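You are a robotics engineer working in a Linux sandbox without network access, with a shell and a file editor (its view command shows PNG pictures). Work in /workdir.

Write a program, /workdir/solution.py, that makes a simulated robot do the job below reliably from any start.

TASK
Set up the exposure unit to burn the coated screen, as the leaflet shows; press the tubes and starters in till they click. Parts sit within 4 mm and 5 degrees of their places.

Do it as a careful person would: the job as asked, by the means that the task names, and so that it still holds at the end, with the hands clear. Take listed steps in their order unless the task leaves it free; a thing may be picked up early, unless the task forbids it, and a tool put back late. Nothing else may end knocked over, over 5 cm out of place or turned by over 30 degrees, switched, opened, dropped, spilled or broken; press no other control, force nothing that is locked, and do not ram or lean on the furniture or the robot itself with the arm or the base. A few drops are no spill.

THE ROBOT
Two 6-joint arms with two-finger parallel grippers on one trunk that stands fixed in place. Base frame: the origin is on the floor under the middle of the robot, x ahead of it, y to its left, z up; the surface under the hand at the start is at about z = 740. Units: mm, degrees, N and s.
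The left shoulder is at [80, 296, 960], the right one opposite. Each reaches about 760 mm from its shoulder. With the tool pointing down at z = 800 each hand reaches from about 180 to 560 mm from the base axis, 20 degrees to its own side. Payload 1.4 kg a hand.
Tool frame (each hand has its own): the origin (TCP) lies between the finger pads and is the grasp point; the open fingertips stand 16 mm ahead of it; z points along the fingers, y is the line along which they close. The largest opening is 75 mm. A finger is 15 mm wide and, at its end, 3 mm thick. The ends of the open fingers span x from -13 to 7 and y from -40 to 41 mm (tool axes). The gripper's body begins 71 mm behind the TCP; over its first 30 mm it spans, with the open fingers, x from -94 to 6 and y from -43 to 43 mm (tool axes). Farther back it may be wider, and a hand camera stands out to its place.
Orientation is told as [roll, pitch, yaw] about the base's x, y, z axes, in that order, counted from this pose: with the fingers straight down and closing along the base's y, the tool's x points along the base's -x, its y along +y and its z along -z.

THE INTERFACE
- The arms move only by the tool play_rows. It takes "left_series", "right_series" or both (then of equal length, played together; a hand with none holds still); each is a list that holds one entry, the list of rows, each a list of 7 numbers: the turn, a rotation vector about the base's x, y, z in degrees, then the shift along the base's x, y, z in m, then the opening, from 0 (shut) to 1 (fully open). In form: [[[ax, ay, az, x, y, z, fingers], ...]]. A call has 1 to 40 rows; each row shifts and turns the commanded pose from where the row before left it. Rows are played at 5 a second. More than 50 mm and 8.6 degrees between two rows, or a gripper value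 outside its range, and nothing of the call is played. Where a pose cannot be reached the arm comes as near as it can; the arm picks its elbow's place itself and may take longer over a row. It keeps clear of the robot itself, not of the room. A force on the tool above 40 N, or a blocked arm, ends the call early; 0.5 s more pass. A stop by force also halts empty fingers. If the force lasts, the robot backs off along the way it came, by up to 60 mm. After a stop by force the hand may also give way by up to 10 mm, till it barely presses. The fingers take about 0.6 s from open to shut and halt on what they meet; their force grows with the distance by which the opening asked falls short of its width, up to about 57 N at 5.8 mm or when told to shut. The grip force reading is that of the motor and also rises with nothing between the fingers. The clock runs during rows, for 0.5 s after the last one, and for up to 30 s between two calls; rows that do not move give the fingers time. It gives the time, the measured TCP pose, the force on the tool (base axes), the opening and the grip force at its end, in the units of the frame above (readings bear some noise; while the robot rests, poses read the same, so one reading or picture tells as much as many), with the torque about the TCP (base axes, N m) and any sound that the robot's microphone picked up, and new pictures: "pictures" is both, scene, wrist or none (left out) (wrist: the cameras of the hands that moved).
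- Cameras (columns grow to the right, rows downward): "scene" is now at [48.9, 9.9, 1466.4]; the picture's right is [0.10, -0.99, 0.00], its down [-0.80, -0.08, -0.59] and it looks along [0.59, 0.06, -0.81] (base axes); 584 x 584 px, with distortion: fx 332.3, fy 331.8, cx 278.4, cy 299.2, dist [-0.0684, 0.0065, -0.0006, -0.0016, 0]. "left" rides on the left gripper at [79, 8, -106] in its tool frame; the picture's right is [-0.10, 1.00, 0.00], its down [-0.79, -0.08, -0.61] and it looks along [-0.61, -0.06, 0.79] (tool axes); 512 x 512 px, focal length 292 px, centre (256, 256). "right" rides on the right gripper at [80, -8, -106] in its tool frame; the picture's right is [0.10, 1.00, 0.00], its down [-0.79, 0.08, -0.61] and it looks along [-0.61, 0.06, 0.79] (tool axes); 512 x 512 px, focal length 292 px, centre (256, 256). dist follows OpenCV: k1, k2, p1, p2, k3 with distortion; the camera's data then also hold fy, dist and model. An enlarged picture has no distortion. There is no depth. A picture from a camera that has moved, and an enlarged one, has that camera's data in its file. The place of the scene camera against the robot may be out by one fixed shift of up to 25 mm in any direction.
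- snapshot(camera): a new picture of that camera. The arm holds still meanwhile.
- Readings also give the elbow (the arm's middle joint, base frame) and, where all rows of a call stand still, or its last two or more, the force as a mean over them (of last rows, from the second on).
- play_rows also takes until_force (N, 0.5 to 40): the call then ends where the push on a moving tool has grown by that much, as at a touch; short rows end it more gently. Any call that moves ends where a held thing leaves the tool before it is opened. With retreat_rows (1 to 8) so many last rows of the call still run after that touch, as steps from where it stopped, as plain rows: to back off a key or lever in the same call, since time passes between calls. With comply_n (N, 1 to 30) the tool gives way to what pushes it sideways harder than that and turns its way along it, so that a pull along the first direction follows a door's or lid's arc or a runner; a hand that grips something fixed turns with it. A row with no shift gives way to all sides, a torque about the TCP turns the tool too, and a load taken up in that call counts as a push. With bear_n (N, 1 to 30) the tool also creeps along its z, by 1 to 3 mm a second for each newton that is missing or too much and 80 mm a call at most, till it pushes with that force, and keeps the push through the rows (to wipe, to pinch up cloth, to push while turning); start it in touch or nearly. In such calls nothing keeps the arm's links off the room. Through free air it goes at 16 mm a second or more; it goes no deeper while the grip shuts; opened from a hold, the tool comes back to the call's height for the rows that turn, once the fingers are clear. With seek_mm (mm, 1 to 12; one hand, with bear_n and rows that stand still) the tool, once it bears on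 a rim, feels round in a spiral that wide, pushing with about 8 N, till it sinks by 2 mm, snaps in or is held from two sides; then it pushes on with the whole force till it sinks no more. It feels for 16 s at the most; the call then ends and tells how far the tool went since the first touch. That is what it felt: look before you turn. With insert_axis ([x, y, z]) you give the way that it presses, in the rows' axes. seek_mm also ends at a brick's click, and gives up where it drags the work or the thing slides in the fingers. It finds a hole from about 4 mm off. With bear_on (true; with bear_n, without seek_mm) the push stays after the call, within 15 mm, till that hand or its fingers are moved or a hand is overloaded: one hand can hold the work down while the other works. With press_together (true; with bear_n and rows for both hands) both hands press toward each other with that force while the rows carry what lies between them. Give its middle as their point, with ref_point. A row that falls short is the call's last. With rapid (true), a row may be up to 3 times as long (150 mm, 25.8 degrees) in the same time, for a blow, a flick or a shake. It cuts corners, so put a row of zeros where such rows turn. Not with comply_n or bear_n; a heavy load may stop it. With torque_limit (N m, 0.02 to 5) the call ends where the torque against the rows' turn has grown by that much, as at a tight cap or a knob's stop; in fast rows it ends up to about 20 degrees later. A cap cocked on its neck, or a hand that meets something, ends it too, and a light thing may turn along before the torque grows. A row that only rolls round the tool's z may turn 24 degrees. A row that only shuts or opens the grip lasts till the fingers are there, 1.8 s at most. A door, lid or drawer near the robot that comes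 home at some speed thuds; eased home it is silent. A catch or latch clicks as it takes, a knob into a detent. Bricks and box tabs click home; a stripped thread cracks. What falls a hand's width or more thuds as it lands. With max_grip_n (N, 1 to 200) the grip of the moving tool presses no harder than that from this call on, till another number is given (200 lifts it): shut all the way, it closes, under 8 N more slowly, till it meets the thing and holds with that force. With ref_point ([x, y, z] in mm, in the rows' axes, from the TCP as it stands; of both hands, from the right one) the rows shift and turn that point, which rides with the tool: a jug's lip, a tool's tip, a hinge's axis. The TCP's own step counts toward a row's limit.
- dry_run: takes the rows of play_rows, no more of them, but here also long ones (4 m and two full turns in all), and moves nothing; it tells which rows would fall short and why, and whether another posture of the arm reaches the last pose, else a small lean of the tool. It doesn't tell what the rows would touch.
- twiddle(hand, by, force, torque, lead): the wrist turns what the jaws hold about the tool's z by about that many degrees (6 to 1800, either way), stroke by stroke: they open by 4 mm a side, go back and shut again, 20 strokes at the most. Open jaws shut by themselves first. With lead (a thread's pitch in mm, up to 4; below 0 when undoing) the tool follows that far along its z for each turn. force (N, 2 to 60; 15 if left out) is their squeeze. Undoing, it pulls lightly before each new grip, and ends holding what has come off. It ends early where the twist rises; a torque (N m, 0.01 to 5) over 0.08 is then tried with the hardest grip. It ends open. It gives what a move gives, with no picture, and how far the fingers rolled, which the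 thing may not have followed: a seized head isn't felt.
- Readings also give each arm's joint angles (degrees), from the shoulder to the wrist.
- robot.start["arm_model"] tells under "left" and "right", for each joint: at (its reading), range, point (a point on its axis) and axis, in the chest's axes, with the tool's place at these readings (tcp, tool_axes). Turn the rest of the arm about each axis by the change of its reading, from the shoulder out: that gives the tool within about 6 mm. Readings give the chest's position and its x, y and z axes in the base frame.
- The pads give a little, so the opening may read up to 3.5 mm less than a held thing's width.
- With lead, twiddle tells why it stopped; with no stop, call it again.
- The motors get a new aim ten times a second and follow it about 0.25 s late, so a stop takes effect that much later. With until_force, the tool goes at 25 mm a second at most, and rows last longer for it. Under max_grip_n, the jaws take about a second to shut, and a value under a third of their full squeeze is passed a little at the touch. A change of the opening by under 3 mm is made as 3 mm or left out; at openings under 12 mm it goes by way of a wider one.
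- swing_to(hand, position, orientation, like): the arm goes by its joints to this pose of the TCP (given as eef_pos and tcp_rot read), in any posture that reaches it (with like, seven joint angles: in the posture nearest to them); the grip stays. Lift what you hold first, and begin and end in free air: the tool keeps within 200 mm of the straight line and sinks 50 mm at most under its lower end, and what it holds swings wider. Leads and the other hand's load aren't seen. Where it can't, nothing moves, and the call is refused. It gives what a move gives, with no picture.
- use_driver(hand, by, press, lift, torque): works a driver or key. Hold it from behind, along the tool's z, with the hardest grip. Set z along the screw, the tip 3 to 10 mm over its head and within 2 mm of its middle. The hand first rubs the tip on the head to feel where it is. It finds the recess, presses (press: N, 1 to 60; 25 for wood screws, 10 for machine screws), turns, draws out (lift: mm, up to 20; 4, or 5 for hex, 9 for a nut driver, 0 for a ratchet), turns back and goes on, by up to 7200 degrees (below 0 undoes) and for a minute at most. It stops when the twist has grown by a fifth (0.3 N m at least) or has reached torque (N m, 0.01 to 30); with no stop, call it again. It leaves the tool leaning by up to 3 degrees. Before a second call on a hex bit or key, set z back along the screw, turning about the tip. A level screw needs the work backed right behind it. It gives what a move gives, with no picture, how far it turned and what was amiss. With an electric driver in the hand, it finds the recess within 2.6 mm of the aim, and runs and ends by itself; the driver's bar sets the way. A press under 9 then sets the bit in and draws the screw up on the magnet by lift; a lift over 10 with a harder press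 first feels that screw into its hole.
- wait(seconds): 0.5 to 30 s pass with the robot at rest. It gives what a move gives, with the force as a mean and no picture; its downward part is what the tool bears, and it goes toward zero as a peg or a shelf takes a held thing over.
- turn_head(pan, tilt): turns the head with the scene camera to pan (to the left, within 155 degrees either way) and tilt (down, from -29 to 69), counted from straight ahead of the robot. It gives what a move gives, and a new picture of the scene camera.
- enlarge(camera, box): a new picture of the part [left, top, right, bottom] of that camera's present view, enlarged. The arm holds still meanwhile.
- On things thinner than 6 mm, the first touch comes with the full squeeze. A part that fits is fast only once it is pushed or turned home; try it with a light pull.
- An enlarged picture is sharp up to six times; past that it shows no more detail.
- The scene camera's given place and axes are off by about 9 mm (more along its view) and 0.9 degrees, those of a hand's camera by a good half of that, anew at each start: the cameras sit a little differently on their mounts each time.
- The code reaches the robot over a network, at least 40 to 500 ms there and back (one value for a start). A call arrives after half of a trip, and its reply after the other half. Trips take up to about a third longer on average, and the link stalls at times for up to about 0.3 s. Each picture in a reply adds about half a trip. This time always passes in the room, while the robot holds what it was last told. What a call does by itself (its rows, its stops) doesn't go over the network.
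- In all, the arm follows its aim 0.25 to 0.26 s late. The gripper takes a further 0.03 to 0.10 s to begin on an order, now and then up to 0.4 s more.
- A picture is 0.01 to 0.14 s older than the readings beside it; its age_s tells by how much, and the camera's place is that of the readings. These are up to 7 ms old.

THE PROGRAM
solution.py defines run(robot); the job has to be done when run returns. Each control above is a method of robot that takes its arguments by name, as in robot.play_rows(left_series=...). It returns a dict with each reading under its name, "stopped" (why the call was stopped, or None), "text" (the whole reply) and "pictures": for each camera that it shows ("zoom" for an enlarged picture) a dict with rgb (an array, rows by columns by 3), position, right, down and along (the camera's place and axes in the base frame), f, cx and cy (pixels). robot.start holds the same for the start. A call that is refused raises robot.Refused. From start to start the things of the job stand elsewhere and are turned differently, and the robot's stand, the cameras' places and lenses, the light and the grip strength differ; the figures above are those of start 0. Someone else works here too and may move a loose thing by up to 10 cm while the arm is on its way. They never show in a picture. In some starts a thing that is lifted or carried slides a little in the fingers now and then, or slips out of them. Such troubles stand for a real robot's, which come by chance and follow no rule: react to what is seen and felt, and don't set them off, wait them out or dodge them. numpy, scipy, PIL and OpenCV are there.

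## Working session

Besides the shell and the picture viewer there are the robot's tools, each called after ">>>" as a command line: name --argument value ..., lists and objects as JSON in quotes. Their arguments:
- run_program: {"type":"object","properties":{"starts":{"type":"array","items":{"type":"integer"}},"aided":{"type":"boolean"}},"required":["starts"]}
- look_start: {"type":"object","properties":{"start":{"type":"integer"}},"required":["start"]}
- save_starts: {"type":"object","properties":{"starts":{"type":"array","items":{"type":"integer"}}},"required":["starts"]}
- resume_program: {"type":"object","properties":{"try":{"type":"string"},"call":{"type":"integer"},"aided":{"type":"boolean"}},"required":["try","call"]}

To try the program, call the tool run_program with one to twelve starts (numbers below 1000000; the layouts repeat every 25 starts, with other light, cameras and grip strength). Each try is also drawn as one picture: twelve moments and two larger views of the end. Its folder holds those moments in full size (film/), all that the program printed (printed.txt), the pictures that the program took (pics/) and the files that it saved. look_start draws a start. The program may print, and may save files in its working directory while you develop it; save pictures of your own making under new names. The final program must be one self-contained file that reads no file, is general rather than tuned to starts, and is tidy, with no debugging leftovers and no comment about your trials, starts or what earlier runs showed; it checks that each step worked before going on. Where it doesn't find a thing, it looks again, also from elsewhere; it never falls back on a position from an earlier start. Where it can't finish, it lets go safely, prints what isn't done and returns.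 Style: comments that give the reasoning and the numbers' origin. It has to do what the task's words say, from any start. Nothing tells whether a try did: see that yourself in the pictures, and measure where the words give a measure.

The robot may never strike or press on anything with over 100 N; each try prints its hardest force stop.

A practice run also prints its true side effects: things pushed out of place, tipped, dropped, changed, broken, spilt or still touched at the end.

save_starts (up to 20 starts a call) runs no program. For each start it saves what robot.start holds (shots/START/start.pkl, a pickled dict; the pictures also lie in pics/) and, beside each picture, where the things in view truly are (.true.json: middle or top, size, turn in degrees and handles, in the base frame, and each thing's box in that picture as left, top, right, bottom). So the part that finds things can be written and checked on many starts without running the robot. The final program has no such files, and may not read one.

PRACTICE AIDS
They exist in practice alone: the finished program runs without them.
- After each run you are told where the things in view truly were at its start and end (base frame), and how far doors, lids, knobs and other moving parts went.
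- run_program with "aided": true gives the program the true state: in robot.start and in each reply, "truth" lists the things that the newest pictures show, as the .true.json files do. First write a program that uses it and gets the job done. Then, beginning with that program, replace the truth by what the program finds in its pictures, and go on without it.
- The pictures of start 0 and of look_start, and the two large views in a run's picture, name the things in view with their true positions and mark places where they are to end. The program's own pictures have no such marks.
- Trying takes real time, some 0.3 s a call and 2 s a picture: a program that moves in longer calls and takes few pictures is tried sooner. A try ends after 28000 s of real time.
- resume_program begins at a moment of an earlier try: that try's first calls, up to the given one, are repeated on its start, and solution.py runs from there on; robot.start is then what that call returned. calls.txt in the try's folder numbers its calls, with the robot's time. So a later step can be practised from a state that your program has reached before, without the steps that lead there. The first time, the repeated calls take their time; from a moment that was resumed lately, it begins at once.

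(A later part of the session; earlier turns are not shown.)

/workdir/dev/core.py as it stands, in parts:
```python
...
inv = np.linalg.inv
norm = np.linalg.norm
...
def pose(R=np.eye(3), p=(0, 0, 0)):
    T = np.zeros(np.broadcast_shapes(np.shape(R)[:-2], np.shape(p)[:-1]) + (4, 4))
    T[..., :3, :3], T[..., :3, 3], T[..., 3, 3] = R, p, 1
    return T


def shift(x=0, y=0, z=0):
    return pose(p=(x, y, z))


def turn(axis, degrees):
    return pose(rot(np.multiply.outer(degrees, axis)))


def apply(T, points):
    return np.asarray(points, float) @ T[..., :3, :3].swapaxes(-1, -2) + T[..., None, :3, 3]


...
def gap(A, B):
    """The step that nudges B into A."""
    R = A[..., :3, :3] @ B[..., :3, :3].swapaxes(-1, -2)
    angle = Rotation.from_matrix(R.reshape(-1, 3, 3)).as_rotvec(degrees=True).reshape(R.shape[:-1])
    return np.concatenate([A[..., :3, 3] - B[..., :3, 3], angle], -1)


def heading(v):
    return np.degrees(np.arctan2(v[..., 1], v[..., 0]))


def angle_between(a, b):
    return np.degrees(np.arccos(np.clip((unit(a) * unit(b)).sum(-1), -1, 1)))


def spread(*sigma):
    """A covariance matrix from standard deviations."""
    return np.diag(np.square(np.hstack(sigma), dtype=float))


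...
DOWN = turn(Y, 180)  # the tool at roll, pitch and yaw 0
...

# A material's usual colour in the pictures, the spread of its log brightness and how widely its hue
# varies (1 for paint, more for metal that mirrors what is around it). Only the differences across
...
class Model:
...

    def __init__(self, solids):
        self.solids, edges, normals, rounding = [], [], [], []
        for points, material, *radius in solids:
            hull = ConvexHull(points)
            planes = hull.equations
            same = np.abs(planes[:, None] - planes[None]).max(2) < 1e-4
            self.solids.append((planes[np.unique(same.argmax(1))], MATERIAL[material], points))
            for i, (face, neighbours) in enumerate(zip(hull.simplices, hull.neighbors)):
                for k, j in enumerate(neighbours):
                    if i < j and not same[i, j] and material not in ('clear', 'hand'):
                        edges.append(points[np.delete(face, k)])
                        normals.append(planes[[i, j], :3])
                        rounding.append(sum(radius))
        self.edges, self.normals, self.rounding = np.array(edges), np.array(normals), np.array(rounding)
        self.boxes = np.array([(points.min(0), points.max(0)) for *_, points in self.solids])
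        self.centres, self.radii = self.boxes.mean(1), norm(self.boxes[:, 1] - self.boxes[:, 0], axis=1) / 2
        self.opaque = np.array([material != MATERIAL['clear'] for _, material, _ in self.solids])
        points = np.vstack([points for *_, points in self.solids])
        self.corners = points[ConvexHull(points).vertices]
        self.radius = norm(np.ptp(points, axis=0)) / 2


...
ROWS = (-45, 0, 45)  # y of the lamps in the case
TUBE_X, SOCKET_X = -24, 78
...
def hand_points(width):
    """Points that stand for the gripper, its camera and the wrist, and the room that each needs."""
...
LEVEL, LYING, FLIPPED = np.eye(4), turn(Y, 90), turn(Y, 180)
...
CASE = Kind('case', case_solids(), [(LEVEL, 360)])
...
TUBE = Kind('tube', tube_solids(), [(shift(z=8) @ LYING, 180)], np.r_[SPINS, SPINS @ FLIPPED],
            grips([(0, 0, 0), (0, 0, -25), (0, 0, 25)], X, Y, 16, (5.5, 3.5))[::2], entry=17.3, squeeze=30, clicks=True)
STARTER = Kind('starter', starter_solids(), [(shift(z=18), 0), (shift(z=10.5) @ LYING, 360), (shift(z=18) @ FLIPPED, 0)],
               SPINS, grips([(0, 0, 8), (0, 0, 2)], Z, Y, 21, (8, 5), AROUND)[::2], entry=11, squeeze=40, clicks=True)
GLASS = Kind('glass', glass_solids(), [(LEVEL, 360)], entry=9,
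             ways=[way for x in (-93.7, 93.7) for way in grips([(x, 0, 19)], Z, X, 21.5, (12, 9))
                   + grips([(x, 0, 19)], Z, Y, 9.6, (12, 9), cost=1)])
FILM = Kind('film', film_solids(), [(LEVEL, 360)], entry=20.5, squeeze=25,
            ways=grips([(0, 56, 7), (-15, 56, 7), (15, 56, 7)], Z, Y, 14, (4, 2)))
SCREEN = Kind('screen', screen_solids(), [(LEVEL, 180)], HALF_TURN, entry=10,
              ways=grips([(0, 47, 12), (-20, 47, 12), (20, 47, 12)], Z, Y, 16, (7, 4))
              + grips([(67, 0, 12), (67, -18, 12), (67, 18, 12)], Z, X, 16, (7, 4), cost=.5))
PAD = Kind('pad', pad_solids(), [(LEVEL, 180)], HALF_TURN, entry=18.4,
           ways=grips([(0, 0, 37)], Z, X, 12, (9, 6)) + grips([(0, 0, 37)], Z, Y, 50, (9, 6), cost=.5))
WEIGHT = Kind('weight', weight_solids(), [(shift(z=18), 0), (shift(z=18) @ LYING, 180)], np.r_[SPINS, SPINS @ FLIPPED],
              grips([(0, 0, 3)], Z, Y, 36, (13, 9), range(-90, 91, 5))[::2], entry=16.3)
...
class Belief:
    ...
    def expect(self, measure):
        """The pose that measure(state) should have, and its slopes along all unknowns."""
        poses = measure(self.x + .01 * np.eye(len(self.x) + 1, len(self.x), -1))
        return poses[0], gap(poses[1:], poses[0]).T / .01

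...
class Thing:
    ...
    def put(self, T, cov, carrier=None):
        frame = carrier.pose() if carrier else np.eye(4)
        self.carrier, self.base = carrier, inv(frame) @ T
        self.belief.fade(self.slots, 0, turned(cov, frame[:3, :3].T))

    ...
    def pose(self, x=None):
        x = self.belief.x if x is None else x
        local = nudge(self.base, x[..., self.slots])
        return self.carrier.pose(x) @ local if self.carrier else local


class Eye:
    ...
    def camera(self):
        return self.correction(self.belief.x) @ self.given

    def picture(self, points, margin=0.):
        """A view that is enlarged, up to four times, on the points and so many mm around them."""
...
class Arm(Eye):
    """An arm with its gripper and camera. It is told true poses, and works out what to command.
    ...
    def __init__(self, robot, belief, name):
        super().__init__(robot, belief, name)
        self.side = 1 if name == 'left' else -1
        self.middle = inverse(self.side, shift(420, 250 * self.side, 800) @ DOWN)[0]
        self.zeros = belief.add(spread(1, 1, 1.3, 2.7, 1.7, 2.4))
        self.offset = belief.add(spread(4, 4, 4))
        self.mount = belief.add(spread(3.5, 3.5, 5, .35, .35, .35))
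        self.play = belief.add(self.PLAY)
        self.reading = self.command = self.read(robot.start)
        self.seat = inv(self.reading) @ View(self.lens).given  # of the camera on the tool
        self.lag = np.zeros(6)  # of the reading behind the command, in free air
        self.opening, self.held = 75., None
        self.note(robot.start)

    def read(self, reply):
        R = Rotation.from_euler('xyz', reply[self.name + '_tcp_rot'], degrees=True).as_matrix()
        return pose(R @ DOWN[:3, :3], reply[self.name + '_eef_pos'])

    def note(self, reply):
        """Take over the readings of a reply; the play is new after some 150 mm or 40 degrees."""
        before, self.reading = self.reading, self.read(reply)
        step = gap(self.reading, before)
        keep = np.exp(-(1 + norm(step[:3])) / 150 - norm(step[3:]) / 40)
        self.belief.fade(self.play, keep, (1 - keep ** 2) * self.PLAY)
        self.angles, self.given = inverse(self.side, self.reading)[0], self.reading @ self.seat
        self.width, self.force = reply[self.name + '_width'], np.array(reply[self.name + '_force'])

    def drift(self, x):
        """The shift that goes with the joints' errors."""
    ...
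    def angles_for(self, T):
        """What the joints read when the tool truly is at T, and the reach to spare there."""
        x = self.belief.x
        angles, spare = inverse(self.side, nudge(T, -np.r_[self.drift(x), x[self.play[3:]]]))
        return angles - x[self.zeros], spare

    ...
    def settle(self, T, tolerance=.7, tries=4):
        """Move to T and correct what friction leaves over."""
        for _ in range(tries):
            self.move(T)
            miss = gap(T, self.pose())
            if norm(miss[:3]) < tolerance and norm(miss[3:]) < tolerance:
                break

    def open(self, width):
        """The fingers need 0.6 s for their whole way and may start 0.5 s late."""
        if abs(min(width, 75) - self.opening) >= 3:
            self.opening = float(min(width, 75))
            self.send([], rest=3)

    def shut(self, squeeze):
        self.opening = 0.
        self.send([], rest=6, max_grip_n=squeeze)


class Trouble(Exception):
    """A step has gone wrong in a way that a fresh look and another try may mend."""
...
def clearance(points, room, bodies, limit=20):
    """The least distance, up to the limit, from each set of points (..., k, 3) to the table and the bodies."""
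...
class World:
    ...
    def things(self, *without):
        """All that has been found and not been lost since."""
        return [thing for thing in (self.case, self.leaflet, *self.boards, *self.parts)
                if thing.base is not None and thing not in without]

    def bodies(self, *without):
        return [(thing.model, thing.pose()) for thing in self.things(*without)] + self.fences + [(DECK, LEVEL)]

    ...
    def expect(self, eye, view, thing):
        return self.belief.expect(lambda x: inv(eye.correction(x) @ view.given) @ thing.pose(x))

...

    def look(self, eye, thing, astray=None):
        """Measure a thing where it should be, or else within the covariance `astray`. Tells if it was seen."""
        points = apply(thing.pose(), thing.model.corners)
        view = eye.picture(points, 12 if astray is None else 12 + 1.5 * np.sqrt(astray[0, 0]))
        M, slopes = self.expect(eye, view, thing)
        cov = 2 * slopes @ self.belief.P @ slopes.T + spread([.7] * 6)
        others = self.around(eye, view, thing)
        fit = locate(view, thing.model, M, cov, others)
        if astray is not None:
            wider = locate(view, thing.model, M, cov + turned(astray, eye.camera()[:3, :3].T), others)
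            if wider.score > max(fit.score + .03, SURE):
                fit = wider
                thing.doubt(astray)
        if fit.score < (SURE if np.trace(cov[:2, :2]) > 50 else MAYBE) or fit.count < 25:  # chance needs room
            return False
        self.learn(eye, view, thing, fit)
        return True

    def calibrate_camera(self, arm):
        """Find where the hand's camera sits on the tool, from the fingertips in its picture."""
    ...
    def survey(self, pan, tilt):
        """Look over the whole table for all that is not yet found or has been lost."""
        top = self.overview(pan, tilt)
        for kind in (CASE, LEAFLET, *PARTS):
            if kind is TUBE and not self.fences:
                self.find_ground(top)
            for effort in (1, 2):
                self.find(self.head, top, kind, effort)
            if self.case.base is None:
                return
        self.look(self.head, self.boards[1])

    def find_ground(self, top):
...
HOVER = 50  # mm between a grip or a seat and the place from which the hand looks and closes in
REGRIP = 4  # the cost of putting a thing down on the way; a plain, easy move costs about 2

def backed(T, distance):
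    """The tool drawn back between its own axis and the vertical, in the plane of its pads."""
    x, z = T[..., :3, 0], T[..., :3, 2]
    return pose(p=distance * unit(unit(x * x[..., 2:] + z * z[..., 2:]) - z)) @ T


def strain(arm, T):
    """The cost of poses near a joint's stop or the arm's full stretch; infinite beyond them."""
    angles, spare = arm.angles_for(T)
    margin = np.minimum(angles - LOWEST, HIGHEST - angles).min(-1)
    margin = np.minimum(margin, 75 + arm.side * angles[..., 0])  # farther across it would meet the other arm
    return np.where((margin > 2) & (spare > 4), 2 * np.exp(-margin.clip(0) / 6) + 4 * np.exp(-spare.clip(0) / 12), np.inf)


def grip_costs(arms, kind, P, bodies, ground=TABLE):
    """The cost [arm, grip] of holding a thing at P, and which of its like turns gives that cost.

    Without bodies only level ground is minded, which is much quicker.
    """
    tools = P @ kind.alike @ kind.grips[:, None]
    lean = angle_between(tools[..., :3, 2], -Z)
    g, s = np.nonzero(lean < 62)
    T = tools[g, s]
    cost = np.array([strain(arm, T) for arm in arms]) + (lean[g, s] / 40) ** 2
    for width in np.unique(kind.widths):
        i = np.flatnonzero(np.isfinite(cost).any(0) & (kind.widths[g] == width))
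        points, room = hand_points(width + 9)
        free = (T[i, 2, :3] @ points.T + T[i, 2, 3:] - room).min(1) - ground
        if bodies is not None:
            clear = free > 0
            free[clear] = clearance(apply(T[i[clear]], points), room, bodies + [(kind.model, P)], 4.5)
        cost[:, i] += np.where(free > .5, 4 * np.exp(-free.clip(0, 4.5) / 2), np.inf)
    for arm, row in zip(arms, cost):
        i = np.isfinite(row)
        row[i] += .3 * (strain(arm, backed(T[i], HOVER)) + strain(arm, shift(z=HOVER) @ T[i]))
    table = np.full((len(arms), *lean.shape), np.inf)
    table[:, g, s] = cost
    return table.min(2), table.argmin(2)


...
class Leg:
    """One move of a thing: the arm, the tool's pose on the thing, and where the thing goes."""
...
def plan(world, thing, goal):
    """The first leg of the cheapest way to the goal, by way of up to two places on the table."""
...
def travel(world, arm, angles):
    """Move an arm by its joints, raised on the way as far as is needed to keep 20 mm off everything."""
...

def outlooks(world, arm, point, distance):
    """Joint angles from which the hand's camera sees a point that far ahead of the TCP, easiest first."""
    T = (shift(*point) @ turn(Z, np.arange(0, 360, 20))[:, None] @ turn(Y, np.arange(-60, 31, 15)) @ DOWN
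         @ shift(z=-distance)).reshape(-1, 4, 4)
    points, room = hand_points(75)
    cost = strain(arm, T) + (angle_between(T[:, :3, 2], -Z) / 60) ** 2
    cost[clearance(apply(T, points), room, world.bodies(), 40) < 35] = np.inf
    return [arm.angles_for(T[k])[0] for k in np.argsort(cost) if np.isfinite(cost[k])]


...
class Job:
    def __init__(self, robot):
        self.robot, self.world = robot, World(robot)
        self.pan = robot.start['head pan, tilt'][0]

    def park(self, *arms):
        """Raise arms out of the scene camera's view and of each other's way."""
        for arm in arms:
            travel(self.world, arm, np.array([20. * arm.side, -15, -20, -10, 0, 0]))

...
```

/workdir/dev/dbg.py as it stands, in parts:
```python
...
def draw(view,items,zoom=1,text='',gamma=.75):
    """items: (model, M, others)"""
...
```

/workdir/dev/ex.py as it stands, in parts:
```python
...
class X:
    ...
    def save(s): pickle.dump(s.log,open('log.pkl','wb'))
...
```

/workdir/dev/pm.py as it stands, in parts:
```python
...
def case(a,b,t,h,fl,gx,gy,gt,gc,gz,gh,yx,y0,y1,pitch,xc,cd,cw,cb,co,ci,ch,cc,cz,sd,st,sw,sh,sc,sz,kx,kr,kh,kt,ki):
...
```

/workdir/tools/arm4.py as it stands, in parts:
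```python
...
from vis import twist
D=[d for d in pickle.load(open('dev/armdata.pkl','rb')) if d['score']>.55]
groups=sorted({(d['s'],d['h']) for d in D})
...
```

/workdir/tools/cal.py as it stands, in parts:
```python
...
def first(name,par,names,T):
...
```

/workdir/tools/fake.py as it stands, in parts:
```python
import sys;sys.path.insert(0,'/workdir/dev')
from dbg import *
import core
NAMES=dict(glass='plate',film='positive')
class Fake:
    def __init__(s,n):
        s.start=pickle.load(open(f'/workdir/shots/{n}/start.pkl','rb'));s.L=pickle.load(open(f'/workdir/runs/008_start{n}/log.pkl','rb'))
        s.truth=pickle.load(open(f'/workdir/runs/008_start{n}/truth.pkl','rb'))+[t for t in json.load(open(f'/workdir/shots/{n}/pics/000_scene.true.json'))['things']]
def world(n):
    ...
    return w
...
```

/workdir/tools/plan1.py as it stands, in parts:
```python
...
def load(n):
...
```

```bash
cd /workdir && cat > tools/why.py <<'E'
from plan1 import *
np.set_printoptions(precision=1,suppress=True,linewidth=200)
for n in map(int,sys.argv[1:]):
    w=load(n);print('==',n,'boards',[(b.pose()[:3,3].round(),round(float(heading(b.pose()[:3,0])))) for b in w.boards],'case',w.case.pose()[:3,3],round(float(heading(w.case.pose()[:3,0]))))
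    for t in w.parts:
        sunk=clearance(apply(t.pose(),t.model.corners),0,[(b.model,b.pose()) for b in w.boards],0)
        P=shift(z=-sunk)@t.pose()
        c=grip_costs(w.arms,t.kind,P,w.bodies(t),apply(P,t.model.corners)[:,2].min())[0];c2=grip_costs(w.arms,t.kind,P,None,apply(P,t.model.corners)[:,2].min())[0]
        if not np.isfinite(c).any() or c.min()>5:
            L=inv(w.boards[1].pose())@P
            print(t.kind.name,P[:3,3],'loc',L[:3,3],'x',P[:3,0].round(2),'z',P[:3,2].round(2),'sunk %.1f'%sunk,'cost',c.min(),'nobodies',c2.min())
E
python tools/why.py 0 1 2 3 4 5 7 8 11 12 13 14
```

```text
== 0 boards [(array([447., 398., 740.]), -94), (array([ 453., -281.,  740.]), -90)] case [475.7  64.8 740. ] -161
film [ 551.1 -168.1  750.6] loc [-113.1   98.3   10.6] x [ 0.3 -0.9  0. ] z [0. 0. 1.] sunk 0.0 cost inf nobodies inf
tube [ 371.4 -224.8  750.2] loc [-56.4 -81.5  10.2] x [ 0.  0. -1.] z [-0.  1.  0.] sunk -4.3 cost inf nobodies 0.427150634331312
== 1 boards [(array([464., 329., 740.]), -90), (array([ 480., -299.,  740.]), -90)] case [473.7   5.8 740. ] -15
== 2 boards [(array([451., 422., 740.]), -90), (array([ 476., -257.,  740.]), -90)] case [487.1  99.6 740. ] 149
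film [ 557.4 -185.9  749. ] loc [-70.7  81.4   9. ] x [-0. -1.  0.] z [0. 0. 1.] sunk -0.5 cost inf nobodies inf
== 3 boards [(array([517., 340., 740.]), -90), (array([ 505., -335.,  740.]), -90)] case [558.6 -14.6 740. ] 97
pad [ 698.1 -440.6  748.1] loc [105.9 193.5   8.1] x [ 0.1  1.  -0. ] z [0.1 0.  1. ] sunk 0.0 cost inf nobodies inf
tube [ 477.1 -441.8  754.4] loc [107.1 -27.5  14.4] x [-0.2 -0.  -1. ] z [ 0.1  1.  -0. ] sunk -4.4 cost inf nobodies 0.7978142640213989
tube [ 471.1 -279.1  750.9] loc [-55.6 -33.4  10.9] x [-0.1 -0.  -1. ] z [ 0.  1. -0.] sunk -4.5 cost inf nobodies 0.474869888813906
== 4 boards [(array([440., 426., 740.]), -90), (array([ 445., -270.,  740.]), -92)] case [377.7  59.  740. ] -77
tube [ 286.2 -376.3  751.4] loc [ 112.2 -154.6   11.4] x [ 0.1  0.1 -1. ] z [-0.7  0.7 -0. ] sunk 0.0 cost inf nobodies 0.972680871817995
== 5 boards [(array([461., 326., 740.]), -87), (array([ 472., -321.,  740.]), -90)] case [468.5 -45.9 740. ] -174
film [ 553.2 -238.2  749.4] loc [-82.9  81.    9.4] x [ 0. -1.  0.] z [-0.  0.  1.] sunk -0.9 cost inf nobodies inf
tube [ 388.5 -268.2  751.4] loc [-52.9 -83.7  11.4] x [ 0.  0. -1.] z [-0.  1.  0.] sunk -4.4 cost inf nobodies 0.43022872206683727
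starter [ 424.5 -288.7  759.5] loc [-32.3 -47.7  19.5] x [-0.  -0.1 -1. ] z [-1.   0.1 -0. ] sunk -0.3 cost inf nobodies 0.6839860225396416
== 7 boards [(array([504., 234., 740.]), -92), (array([ 511., -431.,  740.]), -90)] case [ 561.  -108.9  740. ] -22
film [ 628.2 -343.2  749.1] loc [-87.6 117.    9.1] x [-0.3 -0.9  0. ] z [0. 0. 1.] sunk 0.0 cost inf nobodies inf
tube [ 474.2 -376.   753.3] loc [-54.8 -37.   13.3] x [-0.1 -0.  -1. ] z [ 0.  1. -0.] sunk -4.3 cost inf nobodies 0.535231155394836
tube [ 389.2 -552.3  753. ] loc [ 121.5 -122.    13. ] x [-0.2 -0.1 -1. ] z [-0.2  1.  -0. ] sunk -4.4 cost inf nobodies 0.6290500170749851
== 8 boards [(array([406., 464., 740.]), -92), (array([ 411., -246.,  740.]), -90)] case [409.5  72.  740. ] -122
tube [ 251.4 -284.5  748.6] loc [  38.2 -159.7    8.6] x [-0.1  0.  -1. ] z [-0.  1.  0.] sunk -8.5 cost inf nobodies 0.7811020632262168
== 11 boards [(array([573., 312., 740.]), -90), (array([ 569., -312.,  740.]), -90)] case [624.3 -12.3 740. ] 180
film [ 647.  -247.4  749.1] loc [-64.6  77.7   9.1] x [-0.1 -1.   0. ] z [0. 0. 1.] sunk -0.3 cost inf nobodies inf
tube [ 491.6 -215.7  749.3] loc [-96.3 -77.7   9.3] x [-0.1  0.  -1. ] z [-0.1  1.   0. ] sunk -4.3 cost inf nobodies 0.5333331762059471
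tube [ 438.4 -253.6  753.7] loc [ -58.4 -130.9   13.7] x [ 0.1 -0.  -1. ] z [ 0.  1. -0.] sunk -4.5 cost inf nobodies 0.4643759055355647
== 12 boards [(array([569., 422., 740.]), -94), (array([ 561., -275.,  740.]), -90)] case [577.9  72.1 740. ] 24
pad [ 752.8 -371.8  747.2] loc [ 96.8 192.    7.2] x [-0.7  0.7  0.1] z [0.1 0.  1. ] sunk -6.4 cost inf nobodies inf
tube [ 431.6 -217.9  749.1] loc [ -57.  -129.3    9.1] x [ 0. -0. -1.] z [ 0.  1. -0.] sunk -4.4 cost inf nobodies 0.5133184840865903
== 13 boards [(array([500., 385., 740.]), -88), (array([ 506., -296.,  740.]), -90)] case [449.8  81.3 740. ] 8
film [ 564.6 -223.2  751.2] loc [-72.4  58.7  11.2] x [ 0.1 -1.   0. ] z [0. 0. 1.] sunk 0.0 cost inf nobodies inf
tube [ 421.7 -243.4  752.3] loc [-52.2 -84.2  12.3] x [ 0.1 -0.1 -1. ] z [-0.   1.  -0.1] sunk -4.4 cost inf nobodies 0.43176317367211087
tube [ 473.5 -244.7  748.9] loc [-51.  -32.3   8.9] x [-0.1 -0.  -1. ] z [-0.  1. -0.] sunk -5.3 cost inf nobodies 0.44257261997189057
starter [ 527.2 -394.3  756.8] loc [98.6 21.4 16.8] x [ 0.  -0.1 -1. ] z [ 0.5  0.8 -0.1] sunk -4.4 cost inf nobodies 0.4947524203713993
== 14 boards [(array([518., 385., 740.]), -90), (array([ 520., -283.,  740.]), -90)] case [535.4  56.1 740. ] -141
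film [ 616.1 -200.   749.5] loc [-83.2  96.1   9.5] x [-0.1 -1.   0. ] z [0. 0. 1.] sunk 0.0 cost inf nobodies inf
tube [ 394.2 -246.   753.8] loc [ -37.2 -125.7   13.8] x [ 0.1 -0.1 -1. ] z [0.9 0.4 0. ] sunk -4.2 cost inf nobodies 0.5439812961253835
```

```bash
cd /workdir && cat dev/dbg.py tools/build.py tools/find2.py; head -5 runs/013_start0/calls.txt; tail -3 runs/013_start0/calls.txt; grep -n -B6 -A6 snap runs/013_start0/log.txt | cut -c1-220 | head -70; ls -la runs/013_start0 | head -20
```

```text
from core import *
import pickle,time,json
from PIL import Image
np.set_printoptions(precision=2,suppress=True,linewidth=170)
def draw(view,items,zoom=1,text='',gamma=.75):
    """items: (model, M, others)"""
    im=cv2.resize((255*(view.rgb/255.)**gamma).astype(np.uint8),None,fx=zoom,fy=zoom,interpolation=cv2.INTER_CUBIC)
    for model,M,others in items:
        if not len(model.edges): continue
        P,n,pairs,w=view.samples(model,M,others,5)
        if not len(P): continue
        u=view.pixel(apply(M,P));s,pl=view.peaks(u,n,pairs,3);like=(s*np.exp(-.5*(pl/1.2)**2)).max(1)
        for q,l in zip(u,like): cv2.circle(im,tuple(int(x*16) for x in((q+.5)*zoom-.5)),16,(0,255,0) if l>.4 else (255,0,0),-1,shift=4)
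    cv2.putText(im,text,(5,20),0,.6,(255,255,0),2)
    return im
def sheet(ims,cols,f='/workdir/v/a.png',size=None):
    if size: ims=[cv2.resize(i,(size,size),interpolation=cv2.INTER_AREA) for i in ims]
    h=max(i.shape[0] for i in ims);n=max(i.shape[1] for i in ims);M=np.zeros((h*((len(ims)+cols-1)//cols),n*cols,3),np.uint8)
    for k,i in enumerate(ims): M[k//cols*h:k//cols*h+i.shape[0],k%cols*n:k%cols*n+i.shape[1]]=i
    Image.fromarray(M).save(f)
def readpose(r,h): return pose(Rotation.from_euler('xyz',r[h+'_tcp_rot'],degrees=True).as_matrix()@DOWN[:3,:3],r[h+'_eef_pos'])
STARTS=[0,1,2,3,4,5,7,8,11,12,13,14]
import glob,sys
src='\n\n'.join(open(f).read().rstrip('\n')+'\n' for f in sorted(glob.glob('/workdir/src/*.py')))
open('/workdir/dev/core.py','w').write(src)
if 'final' in sys.argv: open('/workdir/solution.py','w').write(src)
print(len(src.splitlines()),'lines')
from fake import *
ims=[]
for n in map(int,sys.argv[1:]):
    t0=time.time();w=world(n);sc={};L=w.learn
    def learn(eye,view,thing,fit): sc[thing]=fit.score;L(eye,view,thing,fit)
    w.learn=learn;w.survey(0,0);o=[];errs=[]
    for th in (w.case,*w.boards,*w.parts,w.leaflet):
        if th.base is None: o.append('LOST '+th.kind.name);continue
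        T=th.pose();c=apply(T,[(th.model.corners.min(0)+th.model.corners.max(0))/2])[0]
        C=[t for t in w.truth if t['name'].endswith(NAMES.get(th.kind.name,th.kind.name))]
        if not C: o.append('%s %.0f'%(th.kind.name[:3],100*sc.get(th,0)));continue
        t=min(C,key=lambda t:norm(t['centre']-c));e=c-t['centre'];ye=(heading(T[:3,0])-t['yaw']+180)%360-180
        if th is w.case: e0=e*(1,1,0)
        e=e-e0
        if th.kind in(PAD,SCREEN): ye=(ye+90)%180-90
        o.append('%s%.0f(%.0f,%.0f%s)'%(th.kind.name[:3],100*sc.get(th,0),*(e[:2] if th in w.boards else (norm(e[:2]),e[2])),',%.0f'%ye if th.model.radius>71 or th.kind is PAD else ''))
    print(n,'%.0fs'%(time.time()-t0),e0[:2],' '.join(o))
    cam=inv(w.head.correction(w.belief.x)@w.top.given);ims.append(draw(w.top,[(t.model,cam@t.pose(),[]) for t in w.things()]))
    pickle.dump((w.belief.x,w.belief.P,[(t.base) for t in (w.case,w.leaflet,*w.boards,*w.parts)],w.fences),open(f'/workdir/dev/w{n}.pkl','wb'))
sheet(ims[:2],1)
1 0.1 s enlarge
2 0.3 s enlarge
3 3.4 s play_rows
4 6.4 s play_rows
5 7.6 s turn_head
332 484.0 s enlarge
333 485.0 s play_rows
334 490.9 s play_rows
48-    r t84 n 1 at [452.  135.6 788.1] lag [-0.6 -0.6 -3.1 -0.4  0.  -0.2] F [1. 0. 2.] w 14.5  {'rest': 3}
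49-h 0 miss [-0.6 -1.2 -0.6 -0.1  0.3  0.1] [0.11, -0.29, 0.61]
50-    r t86 n 1 at [452.1 135.1 786. ] lag [-0.6 -0.2 -7.1 -0.3  0.1 -0.1] F [2. 2. 4.] w 14.5  {'rest': 3}
51-h -6 miss [-0.6 -0.7  1.4  0.   0.3  0.1] [1.45, 2.33, 3.48]
52-    r t87 n 1 at [451.9 135.4 785.5] lag [ -0.4  -0.5 -12.6  -0.3   0.1  -0.1] F [3. 2. 5.] w 14.5  {'rest': 3}
53-h -12 miss [-0.4 -1.   1.9  0.   0.3  0.1] [1.34, 1.73, 5.85]
54:    r t89 n 1 at [452.7 135.5 785.4] lag [ -1.1  -0.5 -18.5  -0.4   0.3  -0. ] F [1. 2. 6.] w 14.5  heard: snap {'rest': 3}
55-h -18 miss [-1.2 -1.2  2.1 -0.1  0.6  0.2] [1.58, 2.23, 7.57]
56-    r t90 n 1 at [452.5 135.6 784.9] lag [ -0.9  -0.6 -24.   -0.4   0.3  -0.1] F [-2. -2.  9.] w 14.5  {'rest': 3}
57-h -24 miss [-1.  -1.3  2.6 -0.1  0.6  0.1] [-2.64, -2.91, 8.85]
58-    r t92 n 1 at [452.5 135.8 784.4] lag [ -0.8  -0.7 -29.5  -0.4   0.3  -0.1] F [-1. -2. 10.] w 14.5  {'rest': 3}
59-h -30 miss [-1.  -1.5  3.1 -0.1  0.6  0.1] [-1.76, -1.34, 9.55]
60-    r t93 n 1 at [452.6 135.7 783.9] lag [ -0.9  -0.6 -35.1  -0.4   0.4  -0.1] F [-3. -2. 12.] w 14.5  {'rest': 3}
--
105-    r t132 n 1 at [491.2  99.3 807.9] lag [-1.   1.  -2.4  0.1  0.2  0. ] F [ 5.  5. -0.] w 14.5  
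106-  look28 right case True sc [0.59] n 1742 innov [-0.2  0.9  0.8  0.1 -0.   0.1] moved [ 0.  0. -0.  0.  0.  0.]
107-miss [ 0.1 -0.1  0.7  0.1  0.1  0.2]
108-  look29 right tube True sc [0.77] n 237 innov [-0.  -0.5 -0.7 -0.   0.1  0.1] moved [-0.  -0.2 -0.2 -0.   0.   0. ]
109-    r t134 n 1 at [492.3  98.  787.8] lag [-1.9  2.5 -2.6 -0.   0.2  0.3] F [-5. -4.  1.] w 14.5  
110-miss [-0.8  1.4 -0.2 -0.1  0.   0.2]
111:    r t138 n 0 at [493.3 100.1 783.8] lag [-2.9  0.4  1.4 -0.2  0.7  0.2] F [-4. -3. 10.] w 14.5  heard: snap {'rest': 15, 'bear_n': 10, 'insert_axis': [0, 0, -1]}
112-f 10 miss [-1.8 -0.7  3.9 -0.3  0.5  0.1] [-2.7, -2.4, 7.98]
113-    r t141 n 0 at [493.3 100.2 780.9] lag [-2.9  0.3  4.3  0.2  0.7  0.3] F [-11.  -8.  20.] w 14.5  {'rest': 15, 'bear_n': 20, 'insert_axis': [0, 0, -1]}
114-f 20 miss [-1.8 -0.8  6.7  0.   0.5  0.2] [-8.76, -7.33, 17.79]
115-    r t145 n 0 at [493.7 100.8 778. ] lag [-3.3 -0.3  7.2  1.7  1.3  0.4] F [-15. -11.  29.] w 14.5  {'rest': 15, 'bear_n': 30, 'insert_axis': [0, 0, -1]}
116-f 30 miss [-2.3 -1.3  9.3  1.6  1.1  0.2] [-15.03, -11.94, 27.03]
117-  look30 right case True sc [0.69] n 1494 innov [ 0.7  0.4 -7.6  0.1  0.3 -0.2] moved [ 0.1 -0.1 -0.  -0.   0.  -0. ]
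--
152-    r t179 n 1 at [535.3  63.4 810.9] lag [-0.2  1.7  5.1 -0.5 -0.4  0.2] F [ 7.  6. -1.] w 14.5  stops so far: 1, the hardest at 42 N 
153-  look42 right case True sc [0.63] n 1070 innov [ 0.5  0.2  0.7  0.2 -0.1  0.1] moved [ 0.  0. -0. -0. -0.  0.]
154-miss [-1.5  0.9 -0.7  0.   0.2  0.3]
155-  look43 right tube True sc [0.72] n 269 innov [-0.7  0.6 -1.2  0.1  0.1  0. ] moved [-0.3  0.2 -0.4  0.2  0.1  0. ]
156-    r t181 n 1 at [533.5  65.6 789.3] lag [ 0.4  0.5  5.1 -0.6 -0.4  0.2] F [-8. -7.  0.] w 14.5  stops so far: 1, the hardest at 42 N 
157-miss [ 0.5 -1.3 -0.  -0.  -0.   0. ]
158:    r t185 n 0 at [534.8  64.7 788. ] lag [0. 0. 0. 0. 0. 0.] F [-1.  0.  3.] w 14.3 stopped in row 15 (right hand): it sank and bears again, or is held from two sides; the commanded pose is now the measured one the 
159-f 10 miss [-0.9 -0.4  1.5 -0.4  1.1  0.1] [-0.54, -0.52, 6.64]
160-  look44 right case True sc [0.57] n 1145 innov [-0.3 -0.2 -0.3 -0.   0.  -0. ] moved [-0. -0.  0.  0.  0. -0.]
161-  look45 right tube True sc [0.76] n 231 innov [ 0.3  0.1  0.8  0.1  1.3 -0.1] moved [ 0.1  0.   0.2  0.1  0.4 -0. ]
162-rel [-1.6  -0.25 -1.44 -0.28  0.91 -0.1 ]
163-    r t187 n 1 at [534.7  64.6 787.8] lag [ 0.1  0.1  0.2  0.  -0.1 -0. ] F [-2. -2.  3.] w 14.3  stops so far: 1, the hardest at 42 N 
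164-    r t188 n 0 at [534.4  64.6 787.4] lag [ 0.4  0.1  0.6  0.  -0.1 -0. ] F [-2. -1.  1.] w 24.4  stops so far: 1, the hardest at 42 N {'rest': 3}
--
234-    l t253 n 1 at [395.9  97.5 783.8] lag [  0.4   1.4 -15.8  -0.1   0.1   0.3] F [1. 0. 7.] w 19.8  stops so far: 1, the hardest at 42 N {'rest': 3}
235-h -12 miss [-0.4  0.9 -3.  -0.   0.   0. ] [0.38, 0.17, 8.24]
236-    l t254 n 1 at [396.   97.5 783.5] lag [  0.2   1.4 -21.5  -0.1   0.1   0.3] F [-1.  0. 10.] w 19.8  stops so far: 1, the hardest at 42 N {'rest': 3}
237-h -18 miss [-0.5  0.9 -2.7 -0.   0.   0. ] [-0.43, 0.45, 10.81]
238-    l t256 n 1 at [396.1  97.5 783.3] lag [  0.1   1.4 -27.3   0.    0.    0.3] F [-2.  1. 13.] w 19.8  stops so far: 1, the hardest at 42 N {'rest': 3}
239-h -24 miss [-0.7  0.9 -2.5  0.1 -0.   0.1] [-3.26, 1.71, 12.5]
240:    l t257 n 1 at [395.5  97.7 782.3] lag [  0.7   1.2 -32.3  -0.1   0.    0.3] F [-2.  2. 14.] w 19.8  heard: snap stops so far: 1, the hardest at 42 N {'rest': 3}
241-h -30 miss [-0.1  0.7 -1.5  0.  -0.1  0. ] [-2.54, 1.3, 15.18]
242-    l t258 n 1 at [395.5  97.7 782.2] lag [  0.7   1.3 -38.2  -0.   -0.1   0.4] F [-4.  2. 17.] w 19.8  stops so far: 1, the hardest at 42 N {'rest': 3}
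243-h -36 miss [-0.1  0.7 -1.3  0.  -0.2  0.1] [-3.86, 2.52, 17.85]
244-    l t260 n 1 at [395.6  97.9 782. ] lag [  0.6   1.1 -44.    0.1  -0.2   0.5] F [-3.  3. 21.] w 19.8  stops so far: 1, the hardest at 42 N {'rest': 3}
245-h -42 miss [-0.2  0.5 -1.1  0.1 -0.2  0.3] [-3.98, 2.49, 20.81]
246-    l t261 n 1 at [395.6  97.8 781.8] lag [  0.5   1.2 -49.8   0.2  -0.3   0.5] F [-4.  2. 24.] w 19.8  stops so far: 1, the hardest at 42 N {'rest': 3}
--
316-    r t323 n 1 at [406.8  57.5 799.7] lag [-1.2  0.1  4.   0.3 -0.   0.1] F [ 8.  2. -2.] w 19.8  stops so far: 1, the hardest at 42 N 
317-  look82 right case True sc [0.65] n 172 innov [-0.3  0.3  0.4 -0.  -0.1 -0.5] moved [-0.1  0.   0.   0.   0.  -0. ]
318-miss [ 1.9 -0.3  2.8 -0.1 -0.4 -0.2]
319-  look83 right starter False sc [0.0] n 0 innov [0. 0. 0. 0. 0. 0.] moved [0. 0. 0. 0. 0. 0.]
320-    r t324 n 1 at [408.   58.  796.8] lag [-0.4 -0.6 -5.3  0.1 -0.3  0. ] F [-8. -4.  4.] w 19.8  stops so far: 1, the hardest at 42 N 
321-miss [ 0.8 -0.8 -9.2 -0.2 -0.3 -0.1]
322:    r t328 n 0 at [408.7  57.6 787.3] lag [-1.1 -0.2  4.2 -0.8 -1.7  0.5] F [ 2. -3.  9.] w 19.8  heard: snap stops so far: 1, the hardest at 42 N {'rest': 15, 'bear_n': 10, 'insert_axis': [0, 0, -1]}
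323-f 10 miss [ 0.1 -0.8  0.2 -1.1 -1.7  0.5] [-4.15, -4.38, 8.04]
324-    r t332 n 0 at [407.9  57.1 782.9] lag [-0.3  0.3  8.6 -3.4 -4.9  1.6] F [ -7. -11.  18.] w 19.8  stops so far: 1, the hardest at 42 N {'rest': 15, 'bear_n': 20, 'insert_axis': [0, 0, -1]}
325-f 20 miss [ 0.9 -1.   4.6 -3.7 -4.8  1.9] [-6.78, -10.05, 17.12]
326-    r t335 n 0 at [407.6  57.5 778.7] lag [ 0.  -0.1 12.8 -5.  -8.7  2.5] F [ -4. -16.  30.] w 20.5  stops so far: 1, the hardest at 42 N {'rest': 15, 'bear_n': 30, 'insert_axis': [0, 0, -1]}
327-f 30 miss [ 1.1 -2.1  8.5 -5.3 -8.7  3.1] [-7.59, -15.66, 26.22]
328-  look84 right case True sc [0.61] n 298 innov [-2.2  6.5 -4.6  0.2  0.3  0.1] moved [-0.   0.2 -0.   0.   0.  -0.1]
total 1116
drwxr-xr-x  5 agent agent    4096 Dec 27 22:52 .
drwxr-xr-x 24 agent agent    4096 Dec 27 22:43 ..
-rw-r--r--  1 agent agent    6901 Jan  1  1970 calls.txt
drwxr-xr-x  2 agent agent    4096 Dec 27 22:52 film
-rw-r--r--  1 agent agent 1046312 Jan  1  1970 film.png
-rw-r--r--  1 agent agent   46972 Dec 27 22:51 log.txt
drwxr-xr-x  2 agent agent    4096 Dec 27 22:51 ov
drwxr-xr-x  2 agent agent   12288 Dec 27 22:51 pics
-rw-r--r--  1 agent agent       0 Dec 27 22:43 printed.txt
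-rw-r--r--  1 agent agent    2826 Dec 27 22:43 solution.py
```

```bash
cd /workdir && python - <<'E'
import re
def sub(f,a,b):
    s=open(f).read();assert s.count(a)==1,(f,a,s.count(a));open(f,'w').write(s.replace(a,b))
sub('src/35_kinds.py','AROUND)[::2], entry=11','AROUND)[::2], entry=9')
sub('src/60_robot.py',"""        self.opening, self.held = 75., None
""","""        self.opening, self.held, self.snaps = 75., None, 0
""")
sub('src/60_robot.py',"""np.array(reply[self.name + '_force'])
""","""np.array(reply[self.name + '_force'])
        self.snaps += 'snap' in reply['text']
""")
sub('src/70_world.py','''    def look(self, eye, thing, astray=None):
        """Measure a thing where it should be, or else within the covariance `astray`. Tells if it was seen."""
        points = apply(thing.pose(), thing.model.corners)
        view = eye.picture(points, 12 if astray is None else 12 + 1.5 * np.sqrt(astray[0, 0]))
        M, slopes''','''    def look(self, eye, *things, astray=None):
        """Measure things in one picture, and tell for each whether it was seen."""
        view = eye.picture(np.vstack([apply(thing.pose(), thing.model.corners) for thing in things]), 15)
        return [self.measure(eye, view, thing, astray) for thing in things]

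    def measure(self, eye, view, thing, astray):
        """Fit a thing where it should be, or else within the covariance `astray`."""
        M, slopes''')
sub('src/70_world.py','''        self.look(self.head, self.boards[1])
''','')
s=open('src/80_planning.py').read()
s=s[:s.index('def outlooks')]+'''def outlooks(world, arms, point, distance):
    """Arms and tool poses from which a hand's camera sees a point that far ahead of the TCP, easiest first."""
    T = (shift(*point) @ turn(Z, np.arange(0, 360, 20))[:, None] @ turn(Y, np.arange(-60, 61, 15)) @ DOWN
         @ shift(z=-distance)).reshape(-1, 4, 4)
    points, room = hand_points(75)
    cost = np.array([strain(arm, T) for arm in arms]) + (angle_between(T[:, :3, 2], -Z) / 40) ** 2
    cost[:, clearance(apply(T, points), room, world.bodies(), 40) < 30] = np.inf
    return [(arms[k // len(T)], T[k % len(T)]) for k in np.argsort(cost, None) if np.isfinite(cost.flat[k])]
'''
s=s.replace("REGRIP = 4 ","GAPE = 10  # how much wider than a thing the fingers open for it\nREGRIP = 4 ").replace("hand_points(width + 9)","hand_points(width + GAPE)")
open('src/80_planning.py','w').write(s)
E
cat > src/90_job.py <<'E'
# ------------------------------------------------------------------------------------------------
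# The job.
# ------------------------------------------------------------------------------------------------

# The leaflet's steps: what goes in, on what, and where on that.
STEPS = ([(TUBE, CASE, shift(TUBE_X, y, 28) @ LYING) for y in ROWS]
         + [(STARTER, CASE, shift(SOCKET_X, y, 30)) for y in ROWS]
         + [(GLASS, CASE, shift(z=56)), (FILM, GLASS, shift(0, 12, 4)), (SCREEN, GLASS, shift(0, -2, 4.6)),
            (PAD, SCREEN, shift(z=1.6))] + [(WEIGHT, PAD, shift(x, 0, 41.7)) for x in (-37, 37)])

NUDGED = spread(10, 10, 3, 3, 3, 8)  # how a thing may have been pushed on the table
SLIPPED = spread(3, 3, 4, 6, 6, 4)  # and how it may have slid in the fingers


class Job:
    def __init__(self, robot):
        self.robot, self.world = robot, World(robot)
        self.pan = robot.start['head pan, tilt'][0]
        self.seated = {}

    def park(self, *arms):
        """Raise arms out of the scene camera's view and of each other's way."""
        for arm in arms:
            angles = np.array([20. * arm.side, -15, -20, -10, 0, 0])
            if np.abs(angles - arm.angles).max() > 10:
                travel(self.world, arm, angles)

    def go(self, arm, T):
        self.park(*(other for other in self.world.arms if other is not arm))
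        travel(self.world, arm, arm.angles_for(T)[0])

    def inspect(self, thing, *more):
        """Measure a thing from close by, with the hand that gets there most easily."""
        middle = apply(thing.pose(), thing.model.centres).mean(0)
        arm, T = outlooks(self.world, self.world.arms, middle, 60 + thing.model.radius / 2)[0]
        arm.open(75)
        self.go(arm, T)
        return self.world.look(arm, thing, *more)[0]

    def prepare(self):
        world = self.world
        for arm in world.arms:
            world.calibrate_camera(arm)
        self.park(*world.arms)
        world.survey(self.pan, 58)
        for arm in world.arms:
            views = [T for _, T in outlooks(world, [arm], apply(world.case.pose(), [(0, 0, 30)])[0], 150)[:12]]
            for T in (views[0], max(views, key=lambda T: angle_between(T[:3, 0], views[0][:3, 0]))):
                self.go(arm, T)
                world.look(arm, world.case)
        for thing in sorted(world.parts, key=lambda thing: -thing.pose()[1, 3]):
            self.inspect(thing)

    def pick(self, thing, leg):
        """Grip a thing and lift it. Gives False if it no longer lies as the leg was planned for."""
        world, arm, planned = self.world, leg.arm, thing.pose()
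        arm.open(leg.width + GAPE)
        self.go(arm, backed(planned @ leg.hold, HOVER))
        if not world.look(arm, thing, astray=NUDGED)[0]:
            raise Trouble(f'the {thing.kind.name} is not where it was')
        if displacement(thing.kind, thing.pose(), planned) > 5:
            return False
        arm.move(backed(thing.pose() @ leg.hold, 22))
        world.look(arm, thing)
        for distance in (12, 5, 0):
            arm.move(backed(thing.pose() @ leg.hold, distance), free=distance > 0)
        arm.shut(thing.kind.squeeze)
        if not -4.5 < arm.width - leg.width < 2:
            raise Trouble(f'the fingers missed the {thing.kind.name}')
        thing.put(thing.pose(), spread(1.5, 1.5, 1.5, 2, 2, 2), arm)
        arm.held = thing
        arm.move(shift(z=HOVER) @ arm.pose())
        world.look(arm, thing, astray=SLIPPED)
        return True

    def lower(self, arm, goal, entry):
        """Bring the held thing down; goal(height) is the tool's pose. Tells how far it stays above."""
        for height in (entry + 10, entry + 4):
            arm.move(goal(height))
        arm.settle(goal(entry + 3))
        for height in np.linspace(entry - 4, -3, 3) if entry > 5 else (0, -3):
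            arm.move(goal(height), 10, free=False)
        return arm.pose()[2, 3] - goal(0)[2, 3]

    def press(self, arm, T):
        snaps, free = arm.snaps, arm.command
        for depth in range(8, 90, 6):
            arm.send([shift(z=-depth) @ free], 8, rest=2)
            if arm.snaps > snaps:
                break
        arm.send([free], 15)

    def release(self, arm, leg, T, carrier=None):
        thing, arm.held = arm.held, None
        arm.open(leg.width + GAPE)
        thing.put(T, spread(2, 2, 2, 2, 2, 2), carrier)
        arm.move(backed(arm.pose(), 25))
        arm.move(backed(arm.pose(), HOVER - 25))

    def place(self, thing, leg, support):
        world, arm = self.world, leg.arm
        local = inv(support.pose()) @ leg.target if support else leg.target
        entry = thing.kind.entry if support else 0
        seen = [*dict.fromkeys((world.case, support)), thing] if support else [thing]

        def target():
            return support.pose() @ local if support else local

        def goal(height):
            return shift(z=height) @ target() @ inv(thing.pose()) @ arm.pose()

        self.go(arm, goal(HOVER))
        world.look(arm, *seen, astray=SLIPPED)
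        if support:
            arm.move(goal(entry + 18))
            world.look(arm, *seen)
        self.lower(arm, goal, entry)
        if support and thing.kind.clicks:
            self.press(arm, goal(0))
        self.release(arm, leg, target(), support)
        world.look(arm, *seen, astray=SLIPPED)
        return displacement(thing.kind, thing.pose(), target())

    def bring(self, step):
        world, (kind, below, local) = self.world, STEPS[step]
        support = next(thing for thing in world.things() if thing.kind is below)
        for _ in range(5):
            legs = {thing: plan(world, thing, support.pose() @ local) for thing in world.things(*self.seated.values())
                    if thing.kind is kind}
            thing = min((thing for thing in legs if legs[thing]), key=lambda thing: legs[thing].cost)
            leg = legs[thing]
            if self.pick(thing, leg):
                self.place(thing, leg, support if leg.last else None)
                if leg.last:
                    self.seated[step] = thing
                    return
E
cat >> src/35_kinds.py <<'E'


def displacement(kind, A, B):
    """How far the corners of a thing at A are from where they would be at B, like turns aside."""
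    corners = kind.model.corners * ((0, 0, 1) if len(kind.alike) > 2 else 1)  # of a round thing, only the axis
    return norm(apply(A @ kind.alike, corners) - apply(B, corners), axis=-1).max(1).min()
E
cat > dev/hooks.py <<'E'
"""debug hooks: logs to log.txt, overlays to ov/, checkpoints to ck_*.pkl"""
from dbg import *
import core,os,builtins,io,traceback
LOG=open('log.txt','w',buffering=1);os.makedirs('ov',exist_ok=True)
def log(*a): builtins.print(*a,file=LOG)
N=[0];last={};CALLS=[0];DATA=[]
class Counted:
    def __init__(s,r): s._r=r;s.start=r.start;s.Refused=r.Refused
    def __getattr__(s,n):
        f=getattr(s._r,n)
        def g(**k):
            CALLS[0]+=1;r=f(**k)
            if r.get('truth'): last['truth']=r['truth']
            return r
        return g
_loc=core.locate
def loc(view,model,M,cov,others=(),starts=3):
    f=_loc(view,model,M,cov,others,starts);last.setdefault('fits',[]).append((view,model,M,f,others));return f
core.locate=loc
def sd(th):
    _,S=th.belief.expect(th.pose);return np.sqrt(np.diag(S@th.belief.P@S.T))
_m=World.measure
def measure(w,eye,view,thing,*a,**k):
    last['fits']=[];before=thing.pose();r=_m(w,eye,view,thing,*a,**k)
    view,model,M,f,others=max(last['fits'],key=lambda e:e[3].score);last.setdefault('drawn',[]).append((model,f.M,others,thing.kind.name,f.score));last['view']=view
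    log(f'  look{N[0]+1}',eye.name,thing.kind.name,r,'sc',[round(float(e[3].score),2) for e in last['fits']],'n',f.count,'innov',turn6(gap(f.M,M),eye.camera()),'moved',gap(thing.pose(),before).round(1))
    return r
World.measure=measure
_look=World.look
def look(w,*a,**k):
    last['drawn']=[];r=_look(w,*a,**k);N[0]+=1;D=last['drawn']
    Image.fromarray(draw(last['view'],[d[:3] for d in D],text=f'{N[0]} '+' '.join('%s %.2f'%(d[3][:4],d[4]) for d in D))).save(f'ov/{N[0]:03d}.jpg',quality=88)
    return r
def turn6(g,T): return np.r_[T[:3,:3]@g[:3],T[:3,:3]@g[3:]].round(1)
World.look=look
_cal=World.calibrate_camera
def cal(w,arm):
    last['fits']=[];r=_cal(w,arm);log('  fingers',arm.name,round(last['fits'][0][3].score,2),w.belief.x[arm.mount]);return r
World.calibrate_camera=cal
_send=Arm.send
def send(arm,commands,*a,**k):
    r=_send(arm,commands,*a,**k);t=r['text'];snd=[l for l in t.splitlines() if not l.startswith(('t:','left_','right_','chest','head','left joints','right joints','stops so far'))]
    log('   ',arm.name[0],'c%d t%.0f'%(CALLS[0],r['t']),'n',len(commands),'at',arm.reading[:3,3].round(1),'lag',gap(arm.command,arm.reading).round(1),'F',arm.force.round(0),'w',arm.width,*snd,k or '')
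    DATA.append((arm.side,arm.command,arm.reading,arm.force,r[arm.name+'_ft_torque'],r.get(arm.name+'_mean force'),arm.held is not None));pickle.dump(DATA,open('data.pkl','wb'))
    return r
Arm.send=send
_move=Arm.move
def move(arm,T,*a,**k):
    _move(arm,T,*a,**k);log('       miss',gap(T,arm.pose()).round(1))
Arm.move=move
def traced(cls,name):
    f=getattr(cls,name)
    def g(*a,**k):
        show=lambda v:v.kind.name if isinstance(v,Thing) else v.name if isinstance(v,(Eye,Kind)) else 'Leg(%s %.1f last=%s lean %.0f)'%(v.arm.name,v.cost,v.last,angle_between((v.target@v.hold)[:3,2],-Z)) if isinstance(v,Leg) else '%.1f'%v if isinstance(v,float) else str(v) if isinstance(v,(int,str,bool,np.bool_,type(None))) else '.'
        log('>>',name,*map(show,a[1:]),'c%d'%CALLS[0],time.strftime('%H:%M:%S'))
        try: r=f(*a,**k)
        except Exception as e: log('!!',name,repr(e));raise
        log('<<',name,show(r));return r
    setattr(cls,name,g)
for n,f in list(vars(Job).items()):
    if callable(f) and n not in('__init__','go','park'): traced(Job,n)
NAMES=dict(glass='plate',film='positive')
def truth(robot,kind,near):
    r=robot.snapshot(camera='scene');C=[t for t in r.get('truth',[]) if t['name'].endswith(NAMES.get(kind.name,kind.name))]
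    return min(C,key=lambda t:norm(np.array(t['centre'])-near)) if C else None
def snap(robot,cam,name,w=None,point=None,size=80):
    if point is None: im=robot.snapshot(camera=cam)['pictures'][cam]['rgb']
    else: im=w.head.picture(np.array([point]),size).rgb
    N[0]+=1;Image.fromarray((255*(im/255.)**.75).astype(np.uint8)).save(f'ov/{N[0]:03d}.jpg',quality=88);log('  pic',N[0],name)
SHARED={k:v for k,v in vars(core).items() if isinstance(v,Kind)};SHARED.update({k+'.model':v.model for k,v in list(SHARED.items())})
def checkpoint(job,base=0):
    class P(pickle.Pickler):
        def persistent_id(s,o): return 'robot' if isinstance(o,Counted) else next((k for k,v in SHARED.items() if v is o),None) if isinstance(o,(Kind,Model)) else None
    P(open(f'ck_{CALLS[0]}.pkl','wb')).dump(job);log('CHECKPOINT',CALLS[0])
def restore(robot,path):
    class U(pickle.Unpickler):
        def persistent_load(s,k): return robot if k=='robot' else SHARED[k]
    CALLS[0]=int(path.split('_')[-1][:-4]);return U(open(path,'rb')).load()
E
cat > solution.py <<'E'
import sys
sys.path.insert(0,'/workdir/dev')
from hooks import *
def run(robot):
    robot=Counted(robot);j=Job(robot);j.prepare();checkpoint(j)
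    try:
        for step in (6,7,8,9,10,11):
            j.bring(step);checkpoint(j)
    except Exception: log(traceback.format_exc())
    j.park(*j.world.arms)
E
python tools/build.py
```

```text
1419 lines
```

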